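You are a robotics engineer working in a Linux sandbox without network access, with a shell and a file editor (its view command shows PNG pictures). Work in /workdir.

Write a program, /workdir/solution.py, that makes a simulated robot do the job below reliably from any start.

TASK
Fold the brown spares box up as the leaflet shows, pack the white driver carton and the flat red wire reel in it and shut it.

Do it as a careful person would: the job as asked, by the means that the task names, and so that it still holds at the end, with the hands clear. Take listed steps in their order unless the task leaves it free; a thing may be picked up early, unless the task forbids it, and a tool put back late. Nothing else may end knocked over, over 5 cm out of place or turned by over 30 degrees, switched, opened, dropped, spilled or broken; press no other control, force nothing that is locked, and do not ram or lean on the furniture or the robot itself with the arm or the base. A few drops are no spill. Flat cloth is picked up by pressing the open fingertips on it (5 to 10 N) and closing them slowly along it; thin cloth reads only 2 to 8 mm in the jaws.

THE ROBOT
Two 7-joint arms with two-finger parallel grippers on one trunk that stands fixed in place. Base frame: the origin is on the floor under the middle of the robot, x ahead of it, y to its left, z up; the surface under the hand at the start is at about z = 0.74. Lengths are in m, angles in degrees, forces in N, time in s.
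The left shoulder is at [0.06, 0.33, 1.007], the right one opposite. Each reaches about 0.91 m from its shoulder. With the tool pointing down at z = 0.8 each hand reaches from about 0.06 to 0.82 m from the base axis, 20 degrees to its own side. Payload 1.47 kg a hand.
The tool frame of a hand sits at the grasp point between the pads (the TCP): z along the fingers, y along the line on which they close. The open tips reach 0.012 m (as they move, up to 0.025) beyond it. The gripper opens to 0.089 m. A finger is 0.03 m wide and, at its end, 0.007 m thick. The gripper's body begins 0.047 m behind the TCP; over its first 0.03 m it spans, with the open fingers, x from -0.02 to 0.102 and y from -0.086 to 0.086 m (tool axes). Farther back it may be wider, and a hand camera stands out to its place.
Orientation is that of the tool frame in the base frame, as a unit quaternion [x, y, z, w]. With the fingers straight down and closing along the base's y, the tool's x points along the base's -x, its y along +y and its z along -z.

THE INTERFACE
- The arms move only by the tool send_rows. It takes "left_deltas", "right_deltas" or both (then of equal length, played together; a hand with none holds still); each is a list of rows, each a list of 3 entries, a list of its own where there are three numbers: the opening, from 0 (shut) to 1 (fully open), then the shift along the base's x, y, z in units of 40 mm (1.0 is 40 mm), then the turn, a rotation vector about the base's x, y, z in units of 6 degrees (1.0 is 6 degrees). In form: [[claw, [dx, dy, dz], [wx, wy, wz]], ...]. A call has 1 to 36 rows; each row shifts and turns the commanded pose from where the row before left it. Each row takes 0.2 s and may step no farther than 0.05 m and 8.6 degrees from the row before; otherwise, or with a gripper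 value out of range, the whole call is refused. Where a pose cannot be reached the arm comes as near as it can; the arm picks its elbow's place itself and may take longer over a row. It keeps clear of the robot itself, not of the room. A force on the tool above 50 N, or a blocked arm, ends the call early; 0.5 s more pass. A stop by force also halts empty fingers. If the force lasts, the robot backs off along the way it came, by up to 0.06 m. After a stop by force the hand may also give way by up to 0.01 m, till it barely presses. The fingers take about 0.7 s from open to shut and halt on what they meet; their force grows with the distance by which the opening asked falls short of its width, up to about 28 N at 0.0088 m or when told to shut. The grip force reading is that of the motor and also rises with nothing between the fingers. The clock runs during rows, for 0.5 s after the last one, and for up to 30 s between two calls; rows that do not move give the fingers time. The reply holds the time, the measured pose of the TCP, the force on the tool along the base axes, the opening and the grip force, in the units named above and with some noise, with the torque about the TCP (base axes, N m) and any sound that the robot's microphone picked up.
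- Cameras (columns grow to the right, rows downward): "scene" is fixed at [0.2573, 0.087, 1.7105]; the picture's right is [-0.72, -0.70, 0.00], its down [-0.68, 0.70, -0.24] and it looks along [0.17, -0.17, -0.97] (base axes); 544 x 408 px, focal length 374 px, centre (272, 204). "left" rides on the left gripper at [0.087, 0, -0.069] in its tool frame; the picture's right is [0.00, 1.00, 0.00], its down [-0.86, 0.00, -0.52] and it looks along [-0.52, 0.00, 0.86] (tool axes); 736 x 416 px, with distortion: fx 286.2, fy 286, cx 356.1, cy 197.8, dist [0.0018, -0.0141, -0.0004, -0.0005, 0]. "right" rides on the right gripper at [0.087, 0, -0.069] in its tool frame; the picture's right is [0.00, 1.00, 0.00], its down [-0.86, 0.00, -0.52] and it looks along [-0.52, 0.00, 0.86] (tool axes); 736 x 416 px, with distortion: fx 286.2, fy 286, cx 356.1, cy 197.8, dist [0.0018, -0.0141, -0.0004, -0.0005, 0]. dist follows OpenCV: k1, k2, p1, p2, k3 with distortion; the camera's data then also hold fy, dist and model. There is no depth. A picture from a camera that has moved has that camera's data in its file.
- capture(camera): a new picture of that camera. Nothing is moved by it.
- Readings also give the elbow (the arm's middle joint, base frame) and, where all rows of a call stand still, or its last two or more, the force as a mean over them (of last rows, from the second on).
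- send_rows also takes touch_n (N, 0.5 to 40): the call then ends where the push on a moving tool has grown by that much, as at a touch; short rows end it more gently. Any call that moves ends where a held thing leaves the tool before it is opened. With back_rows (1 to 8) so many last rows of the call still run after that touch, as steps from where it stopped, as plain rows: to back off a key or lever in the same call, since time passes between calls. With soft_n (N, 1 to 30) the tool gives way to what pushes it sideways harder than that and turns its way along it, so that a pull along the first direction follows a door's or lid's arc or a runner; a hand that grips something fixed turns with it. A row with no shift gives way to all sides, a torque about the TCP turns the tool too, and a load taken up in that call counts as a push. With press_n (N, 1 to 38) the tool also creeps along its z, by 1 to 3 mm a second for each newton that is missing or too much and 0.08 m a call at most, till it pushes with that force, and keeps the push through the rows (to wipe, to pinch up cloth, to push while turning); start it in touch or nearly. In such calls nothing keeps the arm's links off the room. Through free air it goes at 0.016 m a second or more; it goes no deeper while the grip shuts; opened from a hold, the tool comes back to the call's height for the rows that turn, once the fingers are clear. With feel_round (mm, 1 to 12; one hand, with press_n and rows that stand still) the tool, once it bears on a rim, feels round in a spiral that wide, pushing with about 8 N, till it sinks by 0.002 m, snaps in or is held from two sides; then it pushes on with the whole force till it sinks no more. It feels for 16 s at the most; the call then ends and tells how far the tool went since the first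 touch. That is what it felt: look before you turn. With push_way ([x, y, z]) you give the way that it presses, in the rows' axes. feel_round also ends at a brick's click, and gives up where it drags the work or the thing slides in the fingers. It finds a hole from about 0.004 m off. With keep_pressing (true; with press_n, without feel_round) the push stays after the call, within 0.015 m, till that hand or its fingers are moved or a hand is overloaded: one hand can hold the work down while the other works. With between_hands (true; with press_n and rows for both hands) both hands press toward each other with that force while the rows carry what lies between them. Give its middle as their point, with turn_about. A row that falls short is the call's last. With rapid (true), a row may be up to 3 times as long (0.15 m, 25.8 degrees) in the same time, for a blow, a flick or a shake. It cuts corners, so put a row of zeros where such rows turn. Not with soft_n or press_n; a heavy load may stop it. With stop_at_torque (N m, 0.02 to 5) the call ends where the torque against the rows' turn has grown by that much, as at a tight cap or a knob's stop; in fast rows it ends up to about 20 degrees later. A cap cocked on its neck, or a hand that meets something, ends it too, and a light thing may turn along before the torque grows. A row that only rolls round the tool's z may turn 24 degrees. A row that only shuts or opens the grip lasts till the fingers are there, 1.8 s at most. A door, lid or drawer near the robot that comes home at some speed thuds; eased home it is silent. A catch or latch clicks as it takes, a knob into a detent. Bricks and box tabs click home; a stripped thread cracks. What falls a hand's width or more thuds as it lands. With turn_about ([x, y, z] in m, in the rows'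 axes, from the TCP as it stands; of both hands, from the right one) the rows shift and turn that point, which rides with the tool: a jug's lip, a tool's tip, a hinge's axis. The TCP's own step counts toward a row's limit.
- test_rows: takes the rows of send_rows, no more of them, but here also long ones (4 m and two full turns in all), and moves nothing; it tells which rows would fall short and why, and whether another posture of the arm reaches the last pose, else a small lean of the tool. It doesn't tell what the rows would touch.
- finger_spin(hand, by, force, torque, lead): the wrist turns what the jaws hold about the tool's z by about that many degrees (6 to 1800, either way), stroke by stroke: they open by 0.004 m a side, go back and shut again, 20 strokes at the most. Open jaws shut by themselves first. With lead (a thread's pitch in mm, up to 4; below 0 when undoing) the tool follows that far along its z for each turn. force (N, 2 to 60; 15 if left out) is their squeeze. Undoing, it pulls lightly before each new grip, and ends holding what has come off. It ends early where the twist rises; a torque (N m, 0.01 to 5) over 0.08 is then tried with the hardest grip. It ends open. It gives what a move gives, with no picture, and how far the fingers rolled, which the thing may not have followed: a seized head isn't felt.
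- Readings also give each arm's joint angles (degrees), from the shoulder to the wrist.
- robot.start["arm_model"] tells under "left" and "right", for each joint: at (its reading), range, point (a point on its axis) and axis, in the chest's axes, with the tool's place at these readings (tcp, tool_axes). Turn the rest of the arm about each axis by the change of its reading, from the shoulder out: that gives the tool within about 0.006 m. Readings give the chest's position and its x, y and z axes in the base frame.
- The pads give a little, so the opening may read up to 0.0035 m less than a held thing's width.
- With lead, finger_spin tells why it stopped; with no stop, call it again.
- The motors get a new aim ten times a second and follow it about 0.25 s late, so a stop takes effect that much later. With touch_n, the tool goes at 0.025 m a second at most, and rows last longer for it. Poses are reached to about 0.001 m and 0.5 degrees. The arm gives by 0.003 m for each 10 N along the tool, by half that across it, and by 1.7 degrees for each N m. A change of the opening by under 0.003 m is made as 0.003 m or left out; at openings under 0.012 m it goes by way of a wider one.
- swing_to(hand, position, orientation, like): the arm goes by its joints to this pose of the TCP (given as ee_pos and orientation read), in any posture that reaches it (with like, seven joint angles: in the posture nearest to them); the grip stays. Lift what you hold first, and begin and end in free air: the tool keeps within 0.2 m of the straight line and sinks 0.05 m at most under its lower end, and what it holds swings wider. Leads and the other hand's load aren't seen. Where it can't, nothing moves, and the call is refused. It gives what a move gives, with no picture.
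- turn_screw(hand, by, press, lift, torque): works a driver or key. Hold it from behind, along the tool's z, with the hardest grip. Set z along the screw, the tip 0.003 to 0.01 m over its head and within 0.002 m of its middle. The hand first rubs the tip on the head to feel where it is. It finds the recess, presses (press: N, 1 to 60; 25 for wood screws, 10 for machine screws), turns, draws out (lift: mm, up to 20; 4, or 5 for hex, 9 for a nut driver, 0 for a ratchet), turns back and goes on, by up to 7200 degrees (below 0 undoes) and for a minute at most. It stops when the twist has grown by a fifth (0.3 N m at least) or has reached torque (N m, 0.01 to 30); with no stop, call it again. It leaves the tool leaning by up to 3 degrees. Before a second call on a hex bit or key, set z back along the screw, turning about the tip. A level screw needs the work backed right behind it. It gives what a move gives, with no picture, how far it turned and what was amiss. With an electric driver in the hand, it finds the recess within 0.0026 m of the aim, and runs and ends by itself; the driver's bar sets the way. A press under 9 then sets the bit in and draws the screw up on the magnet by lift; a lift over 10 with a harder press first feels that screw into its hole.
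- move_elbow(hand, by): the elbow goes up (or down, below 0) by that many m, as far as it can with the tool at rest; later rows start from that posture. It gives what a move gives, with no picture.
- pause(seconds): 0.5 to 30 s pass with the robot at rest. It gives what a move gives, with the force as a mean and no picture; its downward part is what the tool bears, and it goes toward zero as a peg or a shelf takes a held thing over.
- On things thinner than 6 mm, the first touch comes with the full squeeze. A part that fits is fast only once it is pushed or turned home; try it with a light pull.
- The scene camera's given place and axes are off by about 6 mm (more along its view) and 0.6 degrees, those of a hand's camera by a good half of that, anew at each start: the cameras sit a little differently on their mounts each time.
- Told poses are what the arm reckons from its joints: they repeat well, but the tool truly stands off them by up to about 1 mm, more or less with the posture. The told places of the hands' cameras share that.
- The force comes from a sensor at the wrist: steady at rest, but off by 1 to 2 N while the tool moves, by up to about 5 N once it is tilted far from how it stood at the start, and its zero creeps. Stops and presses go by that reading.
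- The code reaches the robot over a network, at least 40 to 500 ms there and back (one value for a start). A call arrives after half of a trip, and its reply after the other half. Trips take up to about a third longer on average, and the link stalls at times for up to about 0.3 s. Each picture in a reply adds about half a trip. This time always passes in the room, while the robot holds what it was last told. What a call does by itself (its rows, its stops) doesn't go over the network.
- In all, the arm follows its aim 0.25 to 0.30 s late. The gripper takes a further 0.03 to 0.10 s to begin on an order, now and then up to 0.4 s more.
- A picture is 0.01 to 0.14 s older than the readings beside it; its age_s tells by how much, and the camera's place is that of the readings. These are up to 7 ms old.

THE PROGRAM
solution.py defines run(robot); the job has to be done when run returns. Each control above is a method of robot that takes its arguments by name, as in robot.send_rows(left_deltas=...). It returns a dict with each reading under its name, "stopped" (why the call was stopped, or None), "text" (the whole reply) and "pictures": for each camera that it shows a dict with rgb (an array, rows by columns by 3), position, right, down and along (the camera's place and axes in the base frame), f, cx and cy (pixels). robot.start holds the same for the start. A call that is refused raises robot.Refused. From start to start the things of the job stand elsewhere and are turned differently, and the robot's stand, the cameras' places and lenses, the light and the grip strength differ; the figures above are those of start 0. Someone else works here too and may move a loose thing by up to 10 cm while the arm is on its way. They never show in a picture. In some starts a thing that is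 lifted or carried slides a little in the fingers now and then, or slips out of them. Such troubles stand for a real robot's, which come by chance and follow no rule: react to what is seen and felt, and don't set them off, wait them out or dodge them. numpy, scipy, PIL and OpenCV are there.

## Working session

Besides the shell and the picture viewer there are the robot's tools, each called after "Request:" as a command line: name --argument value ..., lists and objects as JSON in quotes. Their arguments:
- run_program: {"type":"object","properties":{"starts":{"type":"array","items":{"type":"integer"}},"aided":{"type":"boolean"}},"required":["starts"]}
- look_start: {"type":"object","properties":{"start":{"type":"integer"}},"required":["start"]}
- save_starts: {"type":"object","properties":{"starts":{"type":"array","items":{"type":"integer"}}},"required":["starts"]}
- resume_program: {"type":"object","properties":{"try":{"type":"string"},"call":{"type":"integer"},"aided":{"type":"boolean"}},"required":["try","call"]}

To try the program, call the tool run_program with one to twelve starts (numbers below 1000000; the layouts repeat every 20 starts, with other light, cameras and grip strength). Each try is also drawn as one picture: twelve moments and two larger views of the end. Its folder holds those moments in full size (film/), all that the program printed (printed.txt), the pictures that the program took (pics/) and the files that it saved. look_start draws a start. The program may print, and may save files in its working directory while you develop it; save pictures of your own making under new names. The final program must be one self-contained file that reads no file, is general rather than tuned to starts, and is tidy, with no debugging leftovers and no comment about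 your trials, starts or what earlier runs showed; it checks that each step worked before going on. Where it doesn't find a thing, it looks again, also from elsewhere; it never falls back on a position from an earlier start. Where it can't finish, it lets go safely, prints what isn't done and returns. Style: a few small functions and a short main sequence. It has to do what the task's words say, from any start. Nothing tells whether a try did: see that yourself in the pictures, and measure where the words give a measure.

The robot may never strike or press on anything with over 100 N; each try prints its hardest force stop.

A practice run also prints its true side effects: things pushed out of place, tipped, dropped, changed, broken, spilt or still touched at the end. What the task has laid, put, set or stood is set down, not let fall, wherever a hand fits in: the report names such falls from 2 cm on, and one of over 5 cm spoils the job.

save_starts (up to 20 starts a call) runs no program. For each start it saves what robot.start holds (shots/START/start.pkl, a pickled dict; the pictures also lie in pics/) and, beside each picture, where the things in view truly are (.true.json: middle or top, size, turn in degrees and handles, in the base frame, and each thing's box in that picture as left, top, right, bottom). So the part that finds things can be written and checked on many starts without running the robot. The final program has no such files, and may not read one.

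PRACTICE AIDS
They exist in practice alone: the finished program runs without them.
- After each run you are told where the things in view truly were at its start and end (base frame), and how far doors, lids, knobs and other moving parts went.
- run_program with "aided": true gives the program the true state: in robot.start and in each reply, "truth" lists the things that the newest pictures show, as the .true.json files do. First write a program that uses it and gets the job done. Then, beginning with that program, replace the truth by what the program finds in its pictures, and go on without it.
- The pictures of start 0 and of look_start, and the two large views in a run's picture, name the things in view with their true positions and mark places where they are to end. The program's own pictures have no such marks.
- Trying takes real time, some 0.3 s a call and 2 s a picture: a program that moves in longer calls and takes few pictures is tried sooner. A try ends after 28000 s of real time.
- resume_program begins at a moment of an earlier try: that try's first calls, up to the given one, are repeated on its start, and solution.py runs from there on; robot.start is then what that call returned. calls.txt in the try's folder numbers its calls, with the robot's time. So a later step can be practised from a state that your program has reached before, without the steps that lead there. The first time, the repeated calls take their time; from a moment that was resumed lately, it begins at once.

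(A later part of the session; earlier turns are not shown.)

```bash
cd /workdir && cat src/b_see.py
```

```text
# ---------------------------------------------------------------- the blank

def strip(half, y0, y1):
    return [(-half, y0), (half, y0), (half, y1), (-half, y1)]


def blank_panels():
    """Each panel's parent, hinge on the flat blank (heading outward) and outline."""
    tabs = [(x * s, y) for s in (1, -1)
            for x, y in ((88.5, 190.5), (69, 190.5), (66, 193.5), (35, 193.5), (32, 190.5))[::s]]
    panels = {
        'floor': (None, BASE, strip(91.5, -76.5, 76.5)),
        'front wall': ('floor', Place(0, 76.5, 90), strip(93, 76.5, 131.5)),
        'wall top': ('front wall', Place(0, 131.5, 90), strip(88.5, 131.5, 138.2)),
        'inner wall': ('wall top', Place(0, 138.2, 90), [(-88.5, 138.2), (88.5, 138.2), *tabs]),
        'back wall': ('floor', Place(0, -76.5, -90), strip(93, -76.5, -131.5)),
        'lid': ('back wall', Place(0, -131.5, -90), strip(87, -131.5, -275)),
        'flap': ('lid', Place(0, -275, -90), [(-82, -275), (82, -275), (70, -321), (-70, -321)])}
    side = vec((91.5, -73), (146.5, -73), (146.5, 73), (91.5, 73))
    ear = vec((94.5, 73), (144.5, 73), (144.5, 113), (134.5, 132.7), (94.5, 132.7))
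    wing = vec((87, -138.5), (97, -140), (106, -146.5), (118, -159.5), (126, -171.5),
               (134.5, -190), (134.5, -250), (87, -268))
    for name, s, heading in (('near', -1, 180), ('far', 1, 0)):
        panels[f'{name} side'] = ('floor', Place(91.5 * s, 20, heading), side * (s, 1))
        panels[f'{name} wing'] = ('lid', Place(87 * s, -210, heading), wing * (s, 1))
        for end, t in (('front', 1), ('back', -1)):
            panels[f'{name} {end} ear'] = (f'{name} side', Place(0, 73 * t, 90 * t), ear * (s, t))
    return panels


PANELS = blank_panels()


def outlines(angles):
    """Points all round each panel, in the box's frame, with the creases at these angles."""
    rings = []
    for name, (_, _, corners) in PANELS.items():
        closed = vec(*corners, corners[0])
        along = np.linspace(0, len(corners), 121)
        ring = np.c_[(*(np.interp(along, range(len(closed)), c) for c in closed.T), 0 * along)]
        while name:
            parent, hinge, _ = PANELS[name]
            pivot = hinge.point([0, 0, 0])
            ring = rotation(hinge.way([0, -angles.get(name, 0), 0])).apply(ring - pivot) + pivot
            name = parent
        rings.append(ring + 2 * UP)
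    return np.array(rings)


def placed(rings, place):
    return place.point(rings.reshape(-1, 3)).reshape(rings.shape)


# ---------------------------------------------------------------- seeing

MAP_CORNER = vec(100, -750)
MAP_SIZE = (750, 1450)
CARD_TINT = 0.48


def blur(image, sigma):
    return cv2.GaussianBlur(image, (0, 0), sigma)


def cells(points):
    """Column and row of table points in a map."""
    return np.round(points[..., :2] - MAP_CORNER).astype(np.int32)


class Shot:
    """A hand camera's picture, with its colours taken relative to the table's."""

    def __init__(self, picture, mount):
        self.picture, self.mount, self.slopes = picture, mount, {}
        logs = np.log(blur(np.float32(picture['rgb']), 0.7) + 4)
        self.light = logs[..., 1]
        red, yellow = logs[..., 0] - self.light, self.light - logs[..., 2]
        lit = self.light > 4.2
        counts = [np.mean(abs((red + yellow)[lit] - t) < 0.05) for t in np.arange(-0.5, 1, 0.02)]
        pairs = np.multiply(counts[:50], np.add(counts[24:74], 0.01))
        table = lit & (abs(red + yellow + 0.5 - 0.02 * np.argmax(pairs)) < 0.05)
        self.red, self.yellow = red - np.median(red[table]), yellow - np.median(yellow[table])
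        self.card = np.clip((self.red + self.yellow) / CARD_TINT * 1.5 - 0.25, 0, 1)
        self.card *= (abs(self.red - 0.7 * self.yellow) < 0.25) & (self.light > 3.5)

    def pixels(self, points):
        camera = self.picture
        axes = rotation(self.mount[3:]).as_matrix() @ [camera[k] for k in ('right', 'down', 'along')]
        seen = (points + TABLE_Z * UP - 1000 * np.array(camera['position'])) @ axes.T + self.mount[:3]
        x, y = (np.clip(seen[..., k] / np.maximum(seen[..., 2], 1), -1.7, 1.7) for k in (0, 1))
        k1, k2, p1, p2, k3 = camera.get('dist', np.zeros(5))
        r = x * x + y * y
        gain = 1 + r * (k1 + r * (k2 + r * k3))
        x, y = (x * gain + 2 * p1 * x * y + p2 * (r + 2 * x * x),
                y * gain + 2 * p2 * x * y + p1 * (r + 2 * y * y))
        return (camera['f'] * x + camera['cx'] - 0.5,
                camera.get('fy', camera['f']) * y + camera['cy'] - 0.5)

    def maps(self, height, *layers):
        """Layers of the picture laid out on the level at this height, one cell to a mm."""
        x, y = np.meshgrid(*(np.arange(n) + c for n, c in zip(MAP_SIZE, MAP_CORNER)))
        columns, rows = np.float32(self.pixels(np.stack([x, y, 0 * x + height], -1)))
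        return [cv2.remap(np.float32(layer), columns, rows, cv2.INTER_LINEAR) for layer in layers]

    def match(self, rings, sigma=1.5):
        """How many pixels of the outlines lie on a border between card and background."""
        if sigma not in self.slopes:
            self.slopes[sigma] = np.gradient(blur(self.card, sigma) * sigma * 2.5)
        x, y = self.pixels(rings)
        dx, dy = np.diff(x), np.diff(y)
        x, y = x[:, :-1] + dx / 2, y[:, :-1] + dy / 2
        down, right = (map_coordinates(s, [y, x], order=1, output=float) for s in self.slopes[sigma])
        return np.sign((x * dy - y * dx).sum(1)) @ (down * dx - right * dy).sum(1)


def climb(score, count):
    """The nearest top of a score, from zero, first on blurred and then on sharp pictures."""
    best = np.zeros(count)
    for sigma in (8, 3, 1.5):
        best = minimize(lambda x: -score(x, sigma) / 100, best, method='L-BFGS-B',
                        bounds=[(x - 3 * sigma, x + 3 * sigma) for x in best],
                        options={'eps': 0.02, 'ftol': 1e-5}).x
    return best


def fit_place(shots, rings, guess):
    def moved(x):
        return guess.child(x[0], x[1], x[2] / 3)

    def score(x, sigma=1.5):
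        return sum(shot.match(placed(rings, moved(x)), sigma) for shot in shots)
    best = climb(score, 3)
    return moved(best), score(best)


def fit_angle(shot, place, angles, name):
    """A crease's angle; where the picture does not tell, the expected one."""
    def score(angle):
        rings = placed(outlines({**angles, name: angle}), place)
        return shot.match(rings) - 0.1 * abs(angle - angles[name])
    return max(np.arange(0, 125, 1.5), key=score)


def fit_mount(shots, place):
    """Correct a camera's seat on the hand so that its views of the flat blank agree."""
    rings, mount = outlines({}), shots[0].mount

    def score(x, sigma):
        mount[:] = x[3:] * [1, 1, 2, 0.1, 0.1, 0.1]
        blank = placed(rings, place.child(x[0], x[1], x[2] / 3))
        return sum(shot.match(blank, sigma) for shot in shots) - 0.3 * x[3:] @ x[3:]
    best = climb(score, 9)
    score(best, 1.5)
    return place.child(best[0], best[1], best[2] / 3)


def footprint(place, margin=0):
    """A map of what the flat blank covers."""
    mask = np.zeros(MAP_SIZE[::-1], np.uint8)
    for ring in cells(placed(outlines({}), place)):
        cv2.fillPoly(mask, [ring], 1)
        cv2.polylines(mask, [ring], True, 1, 2 * margin + 1)
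    return mask


def disc(place, radius):
    """A map of the table within this radius of a place."""
    rows, columns = np.ogrid[:MAP_SIZE[1], :MAP_SIZE[0]]
    column, row = cells(vec(*place))
    return np.hypot(columns - column, rows - row) < radius


def find_blank(shots):
    """The flat blank's place, searched over the whole table, or None."""
    card = np.max([shot.maps(3, shot.card)[0] for shot in shots], 0)
    card = np.pad(blur(card, 2)[::5, ::5], 68) - np.float32(0.5)
    rings, found = outlines({}), []
    for yaw in range(-180, 180, 5):
        shape = np.zeros((137, 137), np.float32)
        for ring in placed(rings, Place(340, 340, yaw)):
            cv2.fillPoly(shape, [np.int32(ring[:, :2] / 5 + 0.5)], 1)
        _, top, _, cell = cv2.minMaxLoc(cv2.matchTemplate(card, shape, cv2.TM_CCORR))
        found.append((2 * top / shape.sum(), Place(*MAP_CORNER + 5 * vec(*cell), yaw)))
    share, place = max(found)
    return fit_place(shots, rings, place)[0] if share > 0.5 else None


def patches(mask, least, most):
    """Outlines of the mask's patches with an area in this range, largest first."""
    mask = cv2.morphologyEx(np.uint8(mask), cv2.MORPH_CLOSE, np.ones((3, 3)))
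    found = cv2.findContours(mask, cv2.RETR_EXTERNAL, cv2.CHAIN_APPROX_NONE)[0]
    found = [c for c in found if least < cv2.contourArea(cv2.convexHull(c)) < most]
    return sorted(found, key=cv2.contourArea, reverse=True)


def find_reel(shot):
    """The reel's place, by the red disc on its top, or None."""
    red, = shot.maps(17, np.where(shot.light > 2.5, shot.red - shot.yellow, 0))
    for patch in patches(red > 0.55, 1100, 3200):
        disc = cv2.fillPoly(np.zeros(red.shape, np.uint8), [patch], 1)
        _, radius, _, cell = cv2.minMaxLoc(cv2.distanceTransform(disc, cv2.DIST_L2, 0))
        if 18 < radius < 28:
            return Place(*MAP_CORNER + cell, 0)
    return None


def find_carton(shot):
    """The carton's place, by the green stripe along one long edge of its top, or None."""
    green, light = shot.maps(17, np.where(shot.light > 3.5, -shot.red, 0), shot.light)
    for patch in patches(green > 0.2, 800, 1900):
        cell, (length, width), yaw = cv2.minAreaRect(patch)
        if width > length:
            length, width, yaw = width, length, yaw + 90
        if 70 < length < 90 and 10 < width < 22:
            stripe = Place(*MAP_CORNER + cell, wrap(yaw, 180))
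            beside = [cells(stripe.point([(x, s * y, 0) for x in range(-36, 37, 2) for y in (11, 14)]))
                      for s in (1, -1)]
            one, other = (np.median(map_coordinates(light, c.T[::-1], order=0)) for c in beside)
            return stripe.child(0, 18.3 if one > other else -18.3)
    return None


def clutter(shots):
    """A map of where no picture shows bare table."""
    bare = []
    for shot in shots:
        rough = np.hypot(*np.gradient(blur(shot.light, 1))) > 0.025
        plain = ~rough & (np.hypot(blur(shot.red, 2), blur(shot.yellow, 2)) < 0.15) & (shot.light > 4)
        bare.append(cv2.erode(shot.maps(0, plain)[0], np.ones((9, 9))))
    return np.max(bare, 0) < 0.5


def best_spot(blocked, shape, room, wish, region):
    """Where in the region the shape's points have this much room, nearest to the wish."""
    free = cv2.distanceTransform(np.uint8(~blocked), cv2.DIST_L2, 5)

    def merit(place):
        column, row = cells(shape + place[:2]).T
        least = map_coordinates(free, [row, column], order=0).min()
        return min(least, room) - 0.05 * place.distance(wish)
    (x0, x1), (y0, y1) = region
    return max((Place(x, y, 0) for x in np.arange(x0, x1, 4) for y in np.arange(y0, y1, 4)), key=merit)
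```

```bash
cd /workdir && cat src/c_steps.py
```

```text
# ---------------------------------------------------------------- the job's state

FINDERS = {'reel': find_reel, 'carton': find_carton}
ITEM_WIDTH = 52
SHIFT = 80


class Job:
    def __init__(self, robot):
        self.robot, self.reply = robot, robot.start
        self.left, self.right = Hand(self, 'left'), Hand(self, 'right')
        self.box, self.goal, self.angles, self.items = None, None, {}, {}

    def hinge(self, name):
        return self.box.child(*PANELS[name][1])


def stand_by(hand):
    hand.rise(120)
    hand.go(BASE.tips((390, 330 * hand.sign, 230), tool(0), hand.gap))


def survey(job, shift=0):
    """Pictures of the whole table from both hands."""
    for hand in (job.left, job.right):
        hand.rise(300)
        hand.swing(BASE.tips((440, 180 * hand.sign + shift, 310), tool(0, 30, 180)))
        hand.grip(0)
    return [job.left.shot(), job.right.shot()]


def search(job, what, find):
    """What `find` makes of the table, looked at from several places if need be."""
    for shift in (0, 120, -80):
        shots = survey(job, shift)
        found = find(shots)
        if found:
            return found, shots
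    raise Trouble(f'the {what} is nowhere to be seen')


def find_item(name, shots):
    return next(filter(None, map(FINDERS[name], shots)), None)


def look(job, hand, *names):
    """Find the box again from above and measure the named creases."""
    hand.rise(170)
    shot = hand.shot()
    place, score = fit_place([shot], outlines(job.angles), job.box)
    if score < 150:
        raise Trouble('the box is not where it was')
    for name in names:
        job.angles[name] = fit_angle(shot, place, job.angles, name)
    job.box = fit_place([shot], outlines(job.angles), place)[0] if names else place


# ---------------------------------------------------------------- carrying

def sight(job, name):
    """Hover over an item until it is seen to lie still under the hand; returns the grasp."""
    hand = job.left
    for _ in range(5):
        place = job.items[name]
        other = job.items['carton']
        if name == 'reel' and place.distance(other) < 130:
            place = place._replace(yaw=np.degrees(np.arctan2(other.y - place.y, other.x - place.x)))
        grasp = place._replace(yaw=wrap(place.yaw, 180))
        hand.rise(120)
        hand.go(grasp.tips((0, 0, 130), tool(0), 84))
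        seen = FINDERS[name](hand.shot())
        job.items[name] = seen or search(job, name, lambda shots: find_item(name, shots))[0]
        if seen and seen.distance(place) < 25:
            return seen._replace(yaw=grasp.yaw + (name == 'carton') * wrap(seen.yaw - grasp.yaw, 180))
    raise Trouble(f'the {name} could not be sighted')


def carry(job, name, grasp, goal, height):
    """Pick an item up, take it to the goal and set it down."""
    hand = job.left

    def at(place, z, gap=ITEM_WIDTH - 10):
        return place.tips((0, 0, z), tool(0), ITEM_WIDTH)._replace(gap=gap)

    def held():
        return abs(hand.opening() - ITEM_WIDTH) < 5
    hand.go(at(grasp, 70, 84))
    if hand.feel(at(grasp, 4, 84), 8):
        return
    hand.grip(ITEM_WIDTH - 10)
    before = goal.child(0, 150) if height > 40 and goal.distance(grasp) > 180 else grasp
    try:
        for pose in (at(grasp, 26), at(before, 26), at(before, height), at(goal, height), at(goal, 26)):
            if not held():
                return
            hand.shape(pose, step=25)
        job.items[name] = goal
    finally:
        if held():
            hand.feel(hand.aim(-hand.tip()[2] * UP))
        hand.grip(ITEM_WIDTH + 16)


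def put(job, name, goal, height, margin):
    """Bring an item to the goal and see that it lies there."""
    for _ in range(5):
        grasp = sight(job, name)
        if grasp.distance(goal) < margin and (name == 'reel' or abs(wrap(grasp.yaw - goal.yaw, 180)) < margin):
            return
        carry(job, name, grasp, goal, height)
    raise Trouble(f'the {name} could not be moved')


# ---------------------------------------------------------------- the work place

def calibrate(job):
    """Find the blank, and true each hand's camera on it from four sides."""
    job.box = search(job, 'blank', find_blank)[0]
    for hand, other, y in ((job.left, job.right, max(job.box.y, -30)), (job.right, job.left, job.box.y - 50)):
        stand_by(other)
        shots = []
        for x, side, heading in ((0, -50, -90), (45, -60, 0), (45, 60, 0), (0, 90, 90)):
            hand.go(BASE.tips((job.box.x + x, y + side, 190), tool(heading)))
            shots.append(hand.shot())
        job.box = fit_mount(shots, find_blank(shots) or job.box)


def work_shape():
    """The blank's outline, and the lanes off it that the fingers and cameras use."""
    lanes = [((146, 20), (182, 20)), ((134, SHIFT - 210), (170, SHIFT - 210)),
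             ((0, 190), (0, 226)), ((80, 190), (75, 240))]
    return np.vstack([*outlines({})[:, ::4, :2], *(np.linspace(*lane, 5) for lane in lanes)])


def clear_place(job):
    """Choose a place where both hands have room round the blank, and set the items aside."""
    for _ in range(4):
        job.box, shots = search(job, 'blank', find_blank)
        for name in FINDERS:
            job.items[name] = find_item(name, shots) or search(job, name, lambda s: find_item(name, s))[0]
        blocked = clutter(shots) & ~np.bool_(footprint(job.box, 14))
        for place in job.items.values():
            blocked &= ~disc(place, 68)
        job.goal = goal = job.goal or best_spot(blocked, work_shape(), 10, Place(445, 20, 0),
                                                ((365, 500), (-40, 30)))
        in_way = [name for name, place in job.items.items() if place.y < goal.y + 285]
        if not in_way:
            return
        stand_by(job.right)
        for name in in_way:
            other, = (place for key, place in job.items.items() if key != name)
            spot = best_spot(blocked | disc(other, 40), np.zeros((1, 2)), 75,
                             Place(goal.x - 70, goal.y + (420 if name == 'reel' else 300), 0),
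                             ((320, 480), (goal.y + 305, 600)))
            put(job, name, spot, 26, 15)
    raise Trouble('the items are still in the way')


# ---------------------------------------------------------------- folding

def hold_down(job, hand, y, lean, force=35):
    """Pin the card to the table at y, and keep pressing while the other hand works."""
    def at(z):
        return job.box.tips((0, y, z), tool(0, lean))
    hand.go(at(120), at(70))
    if not hand.feel(at(-5)) or hand.tip()[2] > 12:
        raise Trouble('the box could not be held down')
    hand.go(hand.aim(-9 * UP), step=2)
    hand.push(force, -UP, still=8, keep_pressing=True)


def pry(hand, hinge, length, heading, force):
    """Lift a flat panel by pressing on its cut edge; true if the edge came along."""
    corner, inward = (-15 * cos(heading), 0), hinge.way([-1, 0, 0])

    def at(x, z):
        return hinge.tips((x, 0, z), tool(heading), 0, corner)
    hand.go(at(length + 6, 110), at(length + 6, 16))
    hand.feel(at(length + 6, -6))
    hand.go(hand.aim(14 * inward), step=1, touch_n=5)
    hand.go(hand.aim(2 * inward))
    hand.push(force, inward, still=8)
    hand.push(force, inward, *(hand.aim(hinge.way([cos(a) - 1, 0, sin(a)]) * length)
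                               for a in np.linspace(0, 50, 17)[1:]))
    radius = np.linalg.norm(hinge.local(hand.tip(corner)))
    hand.shape(at(length + 8, 0.6 * length), step=10)
    return abs(radius - length) < 8


def bend(hand, hinge, length, heading, top, dwell):
    """Get under a lifted panel and bend it over to the top angle, which sets its crease."""
    def at(x, z):
        return hinge.tips((x, 0, z + 1.5), tool(heading), 0, (-15 * cos(heading), 0))

    def behind(a):
        if a < 90:
            return at((length - 2) * cos(a) + 1.5 * sin(a), max(2, length * sin(a) - 11 - 12 * cos(a)))
        return at((length - 11) * cos(a) + 1.5 * sin(a), (length - 11) * sin(a) - 1.5 * cos(a))
    hand.go(at(length + 7, 3))
    hand.go(*map(behind, np.linspace(20, top, top // 8)), step=8, still=3)
    if dwell:
        hand.push(9, hinge.way([-sin(top), 0, cos(top)]), still=10)
        hand.job.robot.pause(seconds=dwell)
    hand.go(*map(behind, range(top - 15, 89, -15)), at(30, length - 11), at(30, 110), step=15)


def fold_panel(job, hand, name, length, top, least, heading=180, force=12, dwell=0):
    """Fold a panel up until it rests at the least angle or more."""
    flat = job.angles.get(name, 0) < 15
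    for attempt in range(4):
        hinge = job.hinge(name)
        hand.go(hinge.tips((length + 22, 0, 120), tool(heading)))
        if not flat or pry(hand, hinge, length, heading, force + attempt):
            bend(hand, hinge, length, heading, top, dwell)
            job.angles[name] = least + 4
        else:
            job.angles[name] = 0
        hand.rise()
        hand.go(hinge.tips((20 if heading else -110, 0, 170), tool(heading)))
        look(job, hand, name)
        if job.angles[name] >= least:
            return
        flat = job.angles[name] < 15
        if not flat:
            top, dwell = top + 3, min(dwell + 10, 30)
    raise Trouble(f'the {name} does not stay up')


def turn_round(job, y):
    """Roll the right hand by way of the quarter turn that its wrist allows."""
    job.right.go(job.box.tips((0, y, 130), tool(90)))


def straddle(hand, place, z, gap):
    """Come down with the open fingers either side of a standing panel."""
    def at(height):
        return place.tips((0, 0, height), tool(0))._replace(gap=gap)
    hand.go(at(110), at(z + 45))
    hand.lower(at(z))


def pinch(hand, place, z, name):
    hand.shape(place.tips((0, 0, z), tool(0)), step=4, still=4)
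    if not 1.5 < hand.opening() < 5:
        raise Trouble(f'the {name} is not in the fingers')


def slide_blank(job):
    """Take the blank by its near side and slide it to the work place."""
    hand = job.right
    stand_by(job.left)
    hand.go(job.box.tips((-60, 0, 170), tool(90)))
    look(job, hand)
    straddle(hand, job.box.child(-95, 0, 90), 15, 50)
    pinch(hand, job.box.child(-91.5, 0, 90), 15, 'near side')
    hand.go(job.goal.tips((-91.5, 0, 15), tool(90)), step=12, turn=3, still=2)
    hand.grip(40)
    job.box = job.goal
    hand.rise()
    hand.go(job.box.tips((0, -80, 170), tool(90)))
    look(job, hand)
    if job.box.distance(job.goal) > 15:
        raise Trouble('the blank did not come along')


def fold_sides(job):
    stand_by(job.right)
    hold_down(job, job.left, 62, 30)
    fold_panel(job, job.right, 'near side', 55, 138, 80, force=14, dwell=20)
    slide_blank(job)
    job.right.go(job.box.tips((80, -130, 170), tool(180)))
    hold_down(job, job.left, 62, 30)
    fold_panel(job, job.right, 'far side', 55, 138, 80, force=14, dwell=20)


def fold_ear(job, hand, side, end, heading):
    """Sweep an ear in round its side's end until it nearly lies against the side."""
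    s, t = (-1 if side == 'near' else 1), (-1 if end == 'back' else 1)
    name, axes = f'{side} {end} ear', tool(heading, 6 * s, 0)

    def at(a, shift=(0, 0, 0)):
        along, face = vec(-s * sin(a), t * cos(a), 0), vec(-s * cos(a), -t * sin(a), 0)
        x, y, _ = abs(axes.inv().apply(face))
        half_finger = max(15 * x + 6 * y, 8 * x + 13 * y)
        return job.box.tips(vec(93 * s, 73 * t, 14) + 38 * along - (1.5 + half_finger) * face + shift, axes)
    for _ in range(3):
        hand.go(at(0, (22 * s, 0, 100)), at(0, (22 * s, 0, 56)))
        hand.lower(at(0, (22 * s, 0, 0)))
        hand.go(*map(at, np.linspace(0, 162, 15)), step=12, still=3)
        hand.go(*map(at, range(142, 60, -20)), at(65, (0, 0, 90)), step=20)
        job.angles[name] = 88
        look(job, hand, name)
        if job.angles[name] > 45:
            return
    raise Trouble(f'the {name} does not stay in')


def straighten_side(job, s, heading):
    """Tip a side back upright after its ears have pulled it outward."""
    def at(out, z):
        half_finger = max(15 * abs(cos(heading)) + 6 * sin(heading), 8 * abs(cos(heading)) + 13 * sin(heading))
        return job.box.tips((s * (93 + half_finger + out), 55, z), tool(heading))
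    job.left.go(at(20, 110), at(20, 35), at(-1, 35), step=20, still=2)
    job.left.go(at(12, 35), at(12, 110), step=25)


def fold_ears(job):
    fold_ear(job, job.right, 'far', 'back', 180)
    turn_round(job, -140)
    fold_ear(job, job.right, 'near', 'back', 0)
    job.right.go(job.box.tips((0, -150, 170), tool(0, -30)))
    job.left.rise()
    job.left.go(job.box.tips((0, 170, 140), tool(45)))
    hold_down(job, job.right, -20, -30, 30)
    for side, s, heading in (('far', 1, 125), ('near', -1, 45)):
        fold_ear(job, job.left, side, 'front', heading)
        straighten_side(job, s, heading)


def raise_front_wall(job):
    """Crease the inner wall, and by it as a handle lift the front wall."""
    hand = job.left
    fold_panel(job, hand, 'inner wall', 52.3, 125, 50, heading=0)
    straddle(hand, job.box.child(0, 150), 25, 70)
    pinch(hand, job.box.child(0, 134), 25, 'inner wall')
    hand.go(*(job.box.tips((0, 80 + 54 * cos(a), 25 + 50 * sin(a)), tool(0))
              for a in np.linspace(7.5, 75, 10)), step=8, still=2)
    hand.shape(hand.aim(job.box.way([0, 25, 0]), 80), step=5, still=2)
    hand.rise(125)


def lock_front_wall(job):
    """Roll the inner wall over the ears and squeeze it until its tabs sit in their slots."""
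    hand, box = job.left, job.box

    def outside(y, z, lean, gap):
        return box.tips((0, y, z), tool(0, lean), gap, (0, -gap / 2))
    hand.go(outside(195, 110, 25, 48), outside(195, 48, 25, 48))
    hand.shape(outside(130, 48, 25, 48), outside(79.5, 48, 25, 48), step=6)
    hand.shape(outside(79, 47, 15, 48), outside(78.5, 45, 5, 48), outside(78.5, 38, 0, 48),
               *(outside(78.5, z, 0, gap) for gap, z in ((46, 30), (39, 23), (31, 17.5), (24, 15))),
               step=2, turn=2)
    for _ in range(3):
        for lean, gap in ((0, 21), (5, 17), (10, 14), (10, 10), (0, 10)):
            hand.shape(outside(79, 10, lean, gap)._replace(gap=0), step=2, turn=2, still=3)
        hand.grip(24)
        hand.shape(box.tips((0, 73, 20), tool(0), 24))
        hand.shape(box.tips((0, 73, 20), tool(0), 10)._replace(gap=0), still=4)
        if 8 < hand.opening() < 10.5:
            job.angles.update({'front wall': 90, 'wall top': 81, 'inner wall': 99})
            return
    raise Trouble('the tabs are not in their slots')


def fold_front_wall(job):
    raise_front_wall(job)
    lock_front_wall(job)


def hold_front_wall(job):
    hand = job.left
    hand.rise()
    straddle(hand, job.box.child(0, 73), 30, 44)
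    hand.shape(job.box.tips((0, 73, 17), tool(0), 16), step=4)
    if not 8 < hand.grip(0) < 11:
        raise Trouble('the front wall is not in the fingers')


def hold_lid(job):
    """Let go of the front wall and pin the lid to the table instead."""
    job.left.grip(30)
    job.left.rise()
    hold_down(job, job.left, -165, 20)


def take_flap(job):
    straddle(job.right, job.box.child(0, -292), 18, 60)
    pinch(job.right, job.box.child(0, -275), 18, 'flap')


def swing_lid(job, angles, lean):
    """Carry the flap round the back wall's crease, the hand leaning by this share of the angle."""
    poses = [job.box.tips((0, -76.5 - 198 * cos(a), 1.5 + 198 * sin(a)), tool(0, lean * a)) for a in angles]
    job.right.go(*(pose._replace(tcp=pose.tcp - pose.axes.apply(16.5 * UP)) for pose in poses), still=2)
    if not 1.5 < job.right.opening() < 5:
        raise Trouble('the flap slipped from the fingers')


def fold_back_wall(job):
    """Crease the back wall, with the folded flap as a handle, and lay it down for the wings."""
    job.right.rise()
    job.right.go(job.box.tips((0, -250, 150), tool(0)))
    job.box = job.goal.child(0, SHIFT)
    job.left.go(job.box.tips((0, 73, 20), tool(0), 10)._replace(gap=0), step=10, turn=3)
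    hold_lid(job)
    fold_panel(job, job.right, 'flap', 46, 120, 45, heading=0)
    take_flap(job)
    hold_front_wall(job)
    swing_lid(job, [*range(6, 90, 6), *range(90, -1, -6)], 0)
    hold_lid(job)
    job.right.grip(60)
    job.right.rise()
    job.angles['flap'] = 45


def fold_wings(job):
    job.right.go(job.box.tips((-150, -270, 120), tool(0)))
    fold_panel(job, job.right, 'near wing', 47.5, 158, 78)
    turn_round(job, -310)
    fold_panel(job, job.right, 'far wing', 47.5, 158, 78)
    turn_round(job, -310)


def lift_lid(job):
    """Bring the back wall up again; it springs part of the way back."""
    take_flap(job)
    hold_front_wall(job)
    swing_lid(job, [*range(6, 72, 6), *range(72, 29, -6)], 1 / 3)
    job.right.shape(job.right.aim(gap=50), still=3)
    job.right.rise(200)
    stand_by(job.right)
    job.left.grip(40)
    job.angles['back wall'] = 25
    job.left.rise()
    job.left.go(job.box.tips((20, -30, 190), tool(0)))
    look(job, job.left, 'back wall')


# ---------------------------------------------------------------- packing and shutting

def pack(job):
    for name, x in (('carton', -35), ('reel', 42)):
        put(job, name, job.box.child(x, 0), 76, 7)


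def shut_lid(job):
    """Push the lid over against the left hand, which then tucks the flap in."""
    left, right = job.left, job.right
    left.go(job.box.tips((20, -30, 190), tool(0)))
    look(job, left, 'back wall')
    box, hinge = job.box, vec(0, -76.5, 56.5)

    def ray(a):
        return vec(0, cos(a), sin(a))

    def front(point, lean):
        return box.tips(point, tool(90, lean), 30, (-15, 0))

    def back(point, lean, depth=0):
        return box.tips(point, tool(0, -lean), 60, (0, -30 - depth))

    def under_edge(a):
        return back(vec(0, -76.5, -6.5) + 198 * ray(180 - a) + 2 * ray(270 - a), 10 + a / 3.5, 6)

    def on_lid(a, out=55):
        return back(hinge + out * ray(a) + ray(a + 90) * (1.5 + max(0, 6 * sin(a - 35))), 35)
    left.go(front((0, 100, 120), 30), front((0, 100, 35), 30))
    left.go(front((0, 78.5, 35), 30), step=5)
    rest = job.angles['back wall']
    height = 198 * sin(rest) - 12
    right.go(back((0, -320, 200), 10), back((0, -320, height), 10))
    right.go(*map(under_edge, np.linspace(rest, 91, 11)), step=15, still=2)
    right.shape(*(on_lid(a, out) for a, out in ((75, 135), (72, 110), (72, 80))),
                *map(on_lid, (70, 55, 45, 35, 25)), step=5, touch_n=15)
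    crease = hinge + 143.5 * ray(26)
    left.go(front((0, 115, 45), 30), front((0, 115, 92), 10), step=20)
    left.go(*(front(crease + 46 * ray(a) - 10 * UP, 10) for a in range(-21, -70, -8)),
            front((0, 63, 66), 10), step=6, still=2)
    pressed = on_lid(25)
    right.shape(pressed._replace(tcp=pressed.tcp - 10.5 * UP), step=2, touch_n=15)
    left.go(front((0, 100, 80), 10), front((0, 150, 140), 10), step=10)
    right.shape(pressed._replace(tcp=pressed.tcp - 26 * UP), step=2, touch_n=15, still=2)
    right.rise()
    stand_by(left)
    right.go(box.tips((0, -130, 190), tool(90)))
    job.angles.update({'back wall': 89, 'lid': 90, 'flap': 90})
    look(job, right, 'lid')
    if job.angles['lid'] < 85:
        raise Trouble('the lid stands open')


def let_go(job):
    for hand in (job.right, job.left):
        try:
            hand.grip(min(hand.opening() + 20, OPEN) if hand.opening() > 1 else 0)
            hand.rise(200)
        except (Trouble, job.robot.Refused):
            print(f'The {hand.side} hand could not be lifted clear.')


STEPS = [('find the blank', calibrate), ('clear a work place', clear_place),
         ('fold the sides up', fold_sides), ('fold the ears in', fold_ears),
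         ('fold the front wall', fold_front_wall), ('fold the back wall', fold_back_wall),
         ('fold the wings', fold_wings), ('lift the lid', lift_lid),
         ('pack the carton and the reel', pack), ('shut the lid', shut_lid)]


def run(robot):
    job = Job(robot)
    for index, (_, step) in enumerate(STEPS):
        try:
            step(job)
        except (Trouble, robot.Refused) as reason:
            print(f'Stopped: {reason}. Not done: {", ".join(name for name, _ in STEPS[index:])}.')
            break
    else:
        print('The box is folded, packed and shut.')
    let_go(job)
```

```bash
cd /workdir && cat bd lg mont; cat src/dbg.py 2>/dev/null || cat dbg.py; cat tmp/h.py; cat tmp/t5.py; ls dev tmp | head -100
```

```text
#!/usr/bin/env python3
"""bd [last] | bd RUN first [last] | bd final"""
import sys,glob,json,py_compile
a=sys.argv[1:]; src=''.join(open(f'/workdir/src/{f}.py').read() for f in ('a_base','b_see','c_steps')); cfg={}
if a!=['final']:
    if len(a)==1: cfg['last']=int(a[0])
    if len(a)>=2:
        d=sorted(glob.glob(f'/workdir/runs/{a[0]}*'))[-1]
        l=[l for l in open(d+'/printed.txt') if l.startswith(f'#STEP {a[1]} ')][0].split(' ',4)
        cfg={'first':int(a[1]),'call':int(l[3]),'state':json.loads(l[4])}
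        if len(a)>2: cfg['last']=int(a[2])
        print(d.split('/')[-1],'call',cfg['call'])
    src+=f'\n_CFG = {cfg!r}\n'+open('/workdir/src/dbg.py').read()
open('/workdir/solution.py','w').write(src); py_compile.compile('/workdir/solution.py',doraise=True)
#!/bin/bash
# lg RUN|l [grep pattern] [tail n]
cd /workdir; if [ "$1" = l ]; then ds=$(ls -d runs/* | sort -V | tail -1); else ds=$(ls -d runs/$1*); fi
for d in $ds; do echo "== $d"; grep -v '^ *$' $d/printed.txt | sed 's/^\(#STEP [0-9]* [a-z_]* [0-9]*\).*/\1/; s/^  *//' | grep -E -- "${2:-.}" | cut -c1-230 | tail -${3:-70}; done
#!/usr/bin/env python3
import sys,glob,cv2,numpy as np,re
run=sorted(glob.glob('/workdir/runs/'+(sys.argv[1] if sys.argv[1]!='l' else '')+'*'))[-1]
allp=sorted(glob.glob(f'{run}/pics/*.png'))
fs=[allp[int(a)] if a[0]=='-' else sorted(glob.glob(f'{run}/pics/{int(a):03d}_*.png'))[0] if a.isdigit() else glob.glob(f'{run}/{a}*')[0] for a in sys.argv[2:]]
ims=[cv2.resize(cv2.imread(f),(736,416)) for f in fs]
for im,f in zip(ims,fs): cv2.putText(im,f.split('/')[-1],(5,20),0,0.6,(0,255,255),2)
if len(ims)%2 and len(ims)>1: ims.append(ims[0]*0)
cv2.imwrite('/workdir/tmp/m.png',np.vstack([np.hstack(ims[i:i+2]) for i in range(0,len(ims),2)]))


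# ================================================================ development only
import sys as _sys, json as _json
np.set_printoptions(precision=1, suppress=True, linewidth=220)
_AB = {'right side':'near side','left side':'far side','right back ear':'near back ear','left back ear':'far back ear','right front ear':'near front ear','left front ear':'far front ear','right lid wing':'near wing','left lid wing':'far wing','lid flap':'flap'}
_ini = lambda n: ''.join(w[0] for w in n.split()) + ('l' if n == 'flap' else '')
class _Spy:
    def __init__(s, robot):
        s.r = robot; s.start = robot.start; s.Refused = robot.Refused; s.n = _CFG.get('call', 0); s.job = None; s.truth = {}
    def __getattr__(s, name):
        def call(**kw):
            r = getattr(s.r, name)(**kw); s.n += 1
            f = _sys._getframe(1); st = []
            while f and f.f_code.co_name != 'run': st.append(f.f_code.co_name); f = f.f_back
            st = [x for x in st if x not in ('send', 'go', '<lambda>', '<listcomp>', 'shape')][:2]
            out = f"{s.n} {'<'.join(st)}"
            if name == 'capture':
                s.truth = {t['name'].replace('brown spares box', '').strip() or 'box': t for t in r.get('truth', [])}
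                if s.truth:
                    out += ' TRUE ' + ' '.join(f"{_ini(_AB.get(k, k))}={v['now']:.0f}" for k, v in sorted(s.truth.items()) if 'now' in v and abs(v['now']) > 1.4)
                    out += ''.join(f" {k[-6:]}({v['centre'][0]*1000:.0f},{v['centre'][1]*1000:.0f},{wrap(v['yaw']-180):.1f}{', tilt %s' % v['tilt'] if v.get('tilt') else ''})" for k, v in s.truth.items() if k in ('box', 'white driver carton', 'flat red wire reel'))
            elif name != 'pause':
                side = kw.get('hand') or ('left' if 'left_deltas' in kw else 'right'); h = getattr(s.job, side); s.job.reply = r
                b = s.job.box if s.job.box and 'near side' in s.job.angles or 'fold_panel' in st or 'pry' in st or 'bend' in st else BASE
                out += f" {side[0]} {b.local(h.tip())} F{rotation(-b.yaw*UP).apply(h.read('ft_force'))} g{h.opening():.1f}"
                if 'swing' in st or np.abs(h.read('elbow')[1]) > 0.46: out += f" q{np.int32(h.read('joint angles'))}"
                if r['stopped']: out += ' STOP ' + r['stopped'].split(': ', 1)[-1][:44].replace('the force on the tool changed by as much as ', 'touch')
                for l in r['text'].split('\n'):
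                    if 'heard' in l or 'short by' in l: out += ' <<' + l.replace('hand out of reach, approached as far as the arm can', '')[:150]
            print('   ' + ' '.join(out.split()))
            return r
        return call
_fmt = lambda p: '(%.1f,%.1f,%.1f)' % tuple(p)
def _wrap_fn(name, show):
    fn = globals()[name]
    def g(*a, **k):
        r = fn(*a, **k); print(' *', name, show(r, *a)); return r
    g.__name__ = name; globals()[name] = g
_wrap_fn('fit_place', lambda r, *a: f'{_fmt(r[0])} {r[1]:.0f}')
_wrap_fn('fit_angle', lambda r, *a: f'{a[3]} {r}')
_wrap_fn('fit_mount', lambda r, *a: f'{_fmt(r)} {a[0][0].mount*[1,1,1,10,10,10]}')
_wrap_fn('best_spot', lambda r, *a: _fmt(r))
_wrap_fn('sight', lambda r, *a: f'{a[1]} {_fmt(r)}')
_wrap_fn('pry', lambda r, *a: r)
_run = run
def run(robot):
    spy = _Spy(robot); global Job, STEPS
    J = Job
    def make(r):
        j = spy.job = J(r); st = _CFG.get('state')
        if st:
            j.box = Place(*st['box']); j.goal = st['goal'] and Place(*st['goal']); j.angles = st['angles']; j.items = {k: Place(*v) for k, v in st['items'].items()}
            for h, m, g in zip((j.left, j.right), st['mounts'], st['gaps']): h.mount[:] = m; h.gap = g
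        return j
    Job = make
    def logged(i, step):
        def g(j):
            print('#STEP', i, step.__name__, spy.n, _json.dumps({'goal': j.goal and list(map(float, j.goal)), 'box': j.box and list(map(float, j.box)), 'angles': {k: float(v) for k, v in j.angles.items()}, 'items': {k: list(map(float, v)) for k, v in j.items.items()}, 'mounts': [j.left.mount.tolist(), j.right.mount.tolist()], 'gaps': [float(j.left.gap), float(j.right.gap)]}))
            step(j)
        return g
    STEPS = [(n, logged(i, f)) for i, (n, f) in enumerate(STEPS)][_CFG.get('first', 0):_CFG.get('last', 99) + 1]
    try: _run(spy)
    finally: print(' ' * 2500)
import json,glob,os
exec(open('/workdir/src/a_base.py').read()+open('/workdir/src/b_see.py').read())
np.set_printoptions(precision=1,suppress=True,linewidth=200)
def pic(run,n):
    f=glob.glob(f'/workdir/runs/{run}*/pics/{n:03d}_*.png')[0]; c=json.load(open(f[:-4]+'.json')); c['rgb']=cv2.imread(f)[:,:,::-1].copy(); return c
def pics(run): return sorted(int(os.path.basename(f).split('_')[0]) for f in glob.glob(f'/workdir/runs/{run}*/pics/*.png'))
def draw(shot,rings):
    im=shot.picture['rgb'][:,:,::-1].copy(); x,y=shot.pixels(rings)
    for a,b in zip(x,y): cv2.polylines(im,[np.int32(np.c_[a,b]*16)],False,(255,0,0),1,cv2.LINE_AA,4)
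    return im
def top(m): return np.ascontiguousarray(np.swapaxes(m,0,1)[::-1,::-1])
from tmp.h import *
exec(open('/workdir/src/c_steps.py').read())
import sys
run=sys.argv[1]; ns=pics(run)[13:15]
L=[l for l in open(glob.glob(f'runs/{run}*')[0]+'/printed.txt') if l.startswith('#STEP 1')][0]; st=json.loads(L.split(' ',4)[4])
sh=[Shot(pic(run,n),np.array(m)) for n,m in zip(ns,st['mounts'])]
box=find_blank(sh); blocked=clutter(sh)&~np.bool_(footprint(box,14))
for n in FINDERS: blocked&=~disc(find_item(n,sh),68)
g=best_spot(blocked,work_shape(),10,Place(445,20,0),((365,500),(-40,30))); print(g)
o=np.max([np.uint8(np.stack(s.maps(0,*s.picture['rgb'].transpose(2,0,1)[::-1]),-1)) for s in sh],0); o[blocked]//=2; o[blocked,2]+=120
for c in cells(work_shape()+g[:2]): cv2.circle(o,tuple(map(int,c)),2,(255,0,0),-1)
cv2.imwrite('tmp/m.png',top(o)[100:,100:1300])
dev:
e1.py
e10.py
e11.py
e12.py
e13.py
e14.py
e15.py
e16.py
e17.py
e18.py
e19.py
e2.py
e20.py
e21.py
e3.py
e4.py
e5.py
e6.py
e7.py
e8.py
e9.py
lib.py
p.py

tmp:
V.py
a.png
b.png
col.py
g.py
h.py
it.py
lay.py
m.png
m0.png
m1.png
r20.png
r22.png
r25.png
t.py
t1.py
t2.py
t3.py
t4.py
t5.py
```

```bash
cd /workdir && sed -i 's/blocked &= ~disc(place, 68)/blocked \&= ~disc(place, 80)/' src/c_steps.py && sed -i 's/disc(find_item(n,sh),68)/disc(find_item(n,sh),80)/' tmp/t5.py && python3 tmp/t5.py 038 2>&1 || PYTHONPATH=$PYTHONPATH:. python3 -m tmp.t5 038; ./bd 9
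```

```text
Place(x=np.int64(373), y=np.int64(12), yaw=0)
```

View /workdir/tmp/m.png

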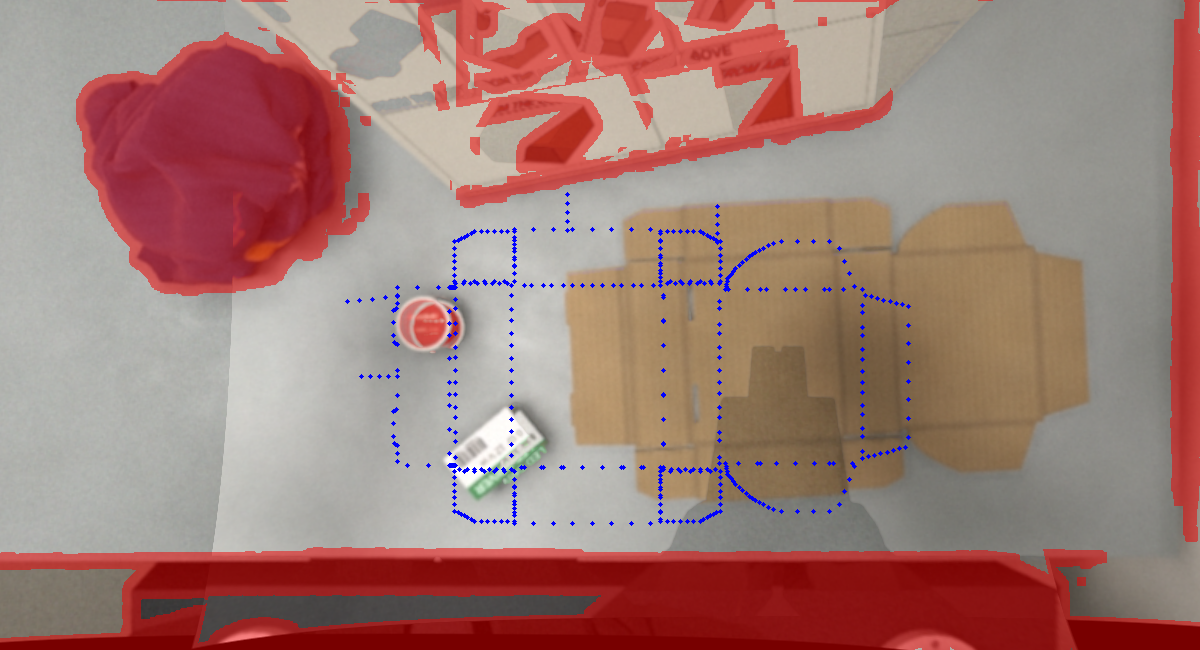

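Request:
run_program --starts '[5]' --aided true

```text
start 5: the program ran to its end; ended at 443 s after 222 calls; force stops 0; side effects: none; picture: runs/039_start5/film.png
truly, at the start (base frame, m): brown spares box middle [0.4, -0.166, 0.741], turned -177.0 degrees; white driver carton middle [0.301, 0.095, 0.748], turned 130.0 degrees; brown spares box inside top [0.4, -0.168, 0.743], turned -177.0 degrees; flat red wire reel middle [0.426, 0.161, 0.748], turned -89.0 degrees; brown spares box back wall middle [0.406, -0.27, 0.741], turned to -0.0 degrees (shut 90.0, open 0.0); brown spares box inner wall middle [0.391, -0.001, 0.741], turned to -0.0 degrees (shut 90.0, open 0.0); blue workshop t-shirt middle [0.578, 0.358, 0.784], its own corners (two of the hem, then the upper outer ends) [[0.672, 0.366, 0.744], [0.568, 0.339, 0.742], [0.658, 0.487, 0.752], [0.647, 0.298, 0.741]], the middle of its top edge [0.467, 0.39, 0.744], 12% lying open; brown spares box right back ear middle [0.287, -0.275, 0.741], turned to 0.0 degrees (shut 90.0, open 0.0); brown spares box left back ear middle [0.525, -0.262, 0.741], turned to 0.0 degrees (shut 90.0, open 0.0); brown spares box right side middle [0.281, -0.172, 0.741], turned to -0.0 degrees (shut 90.0, open 0.0); brown spares box left side middle [0.519, -0.159, 0.741], turned to -0.0 degrees (shut 90.0, open 0.0); brown spares box wall top middle [0.393, -0.031, 0.741], turned to -0.0 degrees (shut 90.0, open 0.0); brown spares box lid middle [0.412, -0.369, 0.741], turned to 0.0 degrees (shut 90.0, open 0.0); brown spares box front wall middle [0.395, -0.062, 0.741], turned to -0.0 degrees (shut 90.0, open 0.0); brown spares box right lid wing middle [0.304, -0.378, 0.741], turned to 0.0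 degrees (shut 90.0, open 0.0); brown spares box left lid wing middle [0.52, -0.366, 0.741], turned to 0.0 degrees (shut 90.0, open 0.0)
truly, at the end (base frame, m): brown spares box middle [0.378, 0.012, 0.741], turned 179.0 degrees; white driver carton middle [0.321, 0.317, 0.748], turned -180.0 degrees; brown spares box inside top [0.378, 0.01, 0.743], turned 179.0 degrees; flat red wire reel middle [0.322, 0.432, 0.748], turned -89.0 degrees; brown spares box left front ear middle [0.449, 0.087, 0.776], turned to 84.1 degrees (shut 90.0, open 0.0); brown spares box right back ear middle [0.306, -0.064, 0.776], turned to 82.9 degrees (shut 90.0, open 0.0); brown spares box left back ear middle [0.447, -0.064, 0.776], turned to 85.8 degrees (shut 90.0, open 0.0); brown spares box right side middle [0.279, 0.013, 0.768], turned to 74.4 degrees (shut 90.0, open 0.0); brown spares box left side middle [0.476, 0.011, 0.768], turned to 74.7 degrees (shut 90.0, open 0.0); brown spares box front wall middle [0.379, 0.116, 0.742], turned to 0.4 degrees (shut 90.0, open 0.0); brown spares box wall top middle [0.379, 0.147, 0.742], turned to -0.0 degrees (shut 90.0, open 0.0); brown spares box back wall middle [0.376, -0.092, 0.742], turned to 0.0 degrees (shut 90.0, open 0.0); brown spares box inner wall middle [0.38, 0.177, 0.742], turned to -0.0 degrees (shut 90.0, open 0.0); brown spares box right front ear middle [0.279, 0.116, 0.768], turned to -1.0 degrees (shut 90.0, open 0.0); brown spares box lid middle [0.375, -0.191, 0.742], turned to -0.1 degrees (shut 90.0, open 0.0); brown spares box right lid wing middle [0.267, -0.193, 0.742], turned to 0.1 degrees (shut 90.0, open 0.0)
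truly, parts that move: brown spares box back wall turns from 90 (shut) to 0 (open) degrees: -0 at the start, -0.4 to 0.2 on the way, 0 at the end; brown spares box inner wall turns from 90 (shut) to 0 (open) degrees: -0 at the start, -0 to -0 on the way, -0 at the end; brown spares box right back ear turns from 90 (shut) to 0 (open) degrees: 0 at the start, -3 to 156.7 on the way, 82.9 at the end; brown spares box left back ear turns from 90 (shut) to 0 (open) degrees: 0 at the start, -17.5 to 162.7 on the way, 85.8 at the end; brown spares box right side turns from 90 (shut) to 0 (open) degrees: -0 at the start, -0 to 136 on the way, 74.4 at the end; brown spares box left side turns from 90 (shut) to 0 (open) degrees: -0 at the start, -0 to 142.5 on the way, 74.7 at the end; brown spares box wall top turns from 90 (shut) to 0 (open) degrees: -0 at the start, -0 to -0 on the way, -0 at the end; brown spares box lid turns from 90 (shut) to 0 (open) degrees: 0 at the start, -0.2 to 0.2 on the way, -0.1 at the end
```

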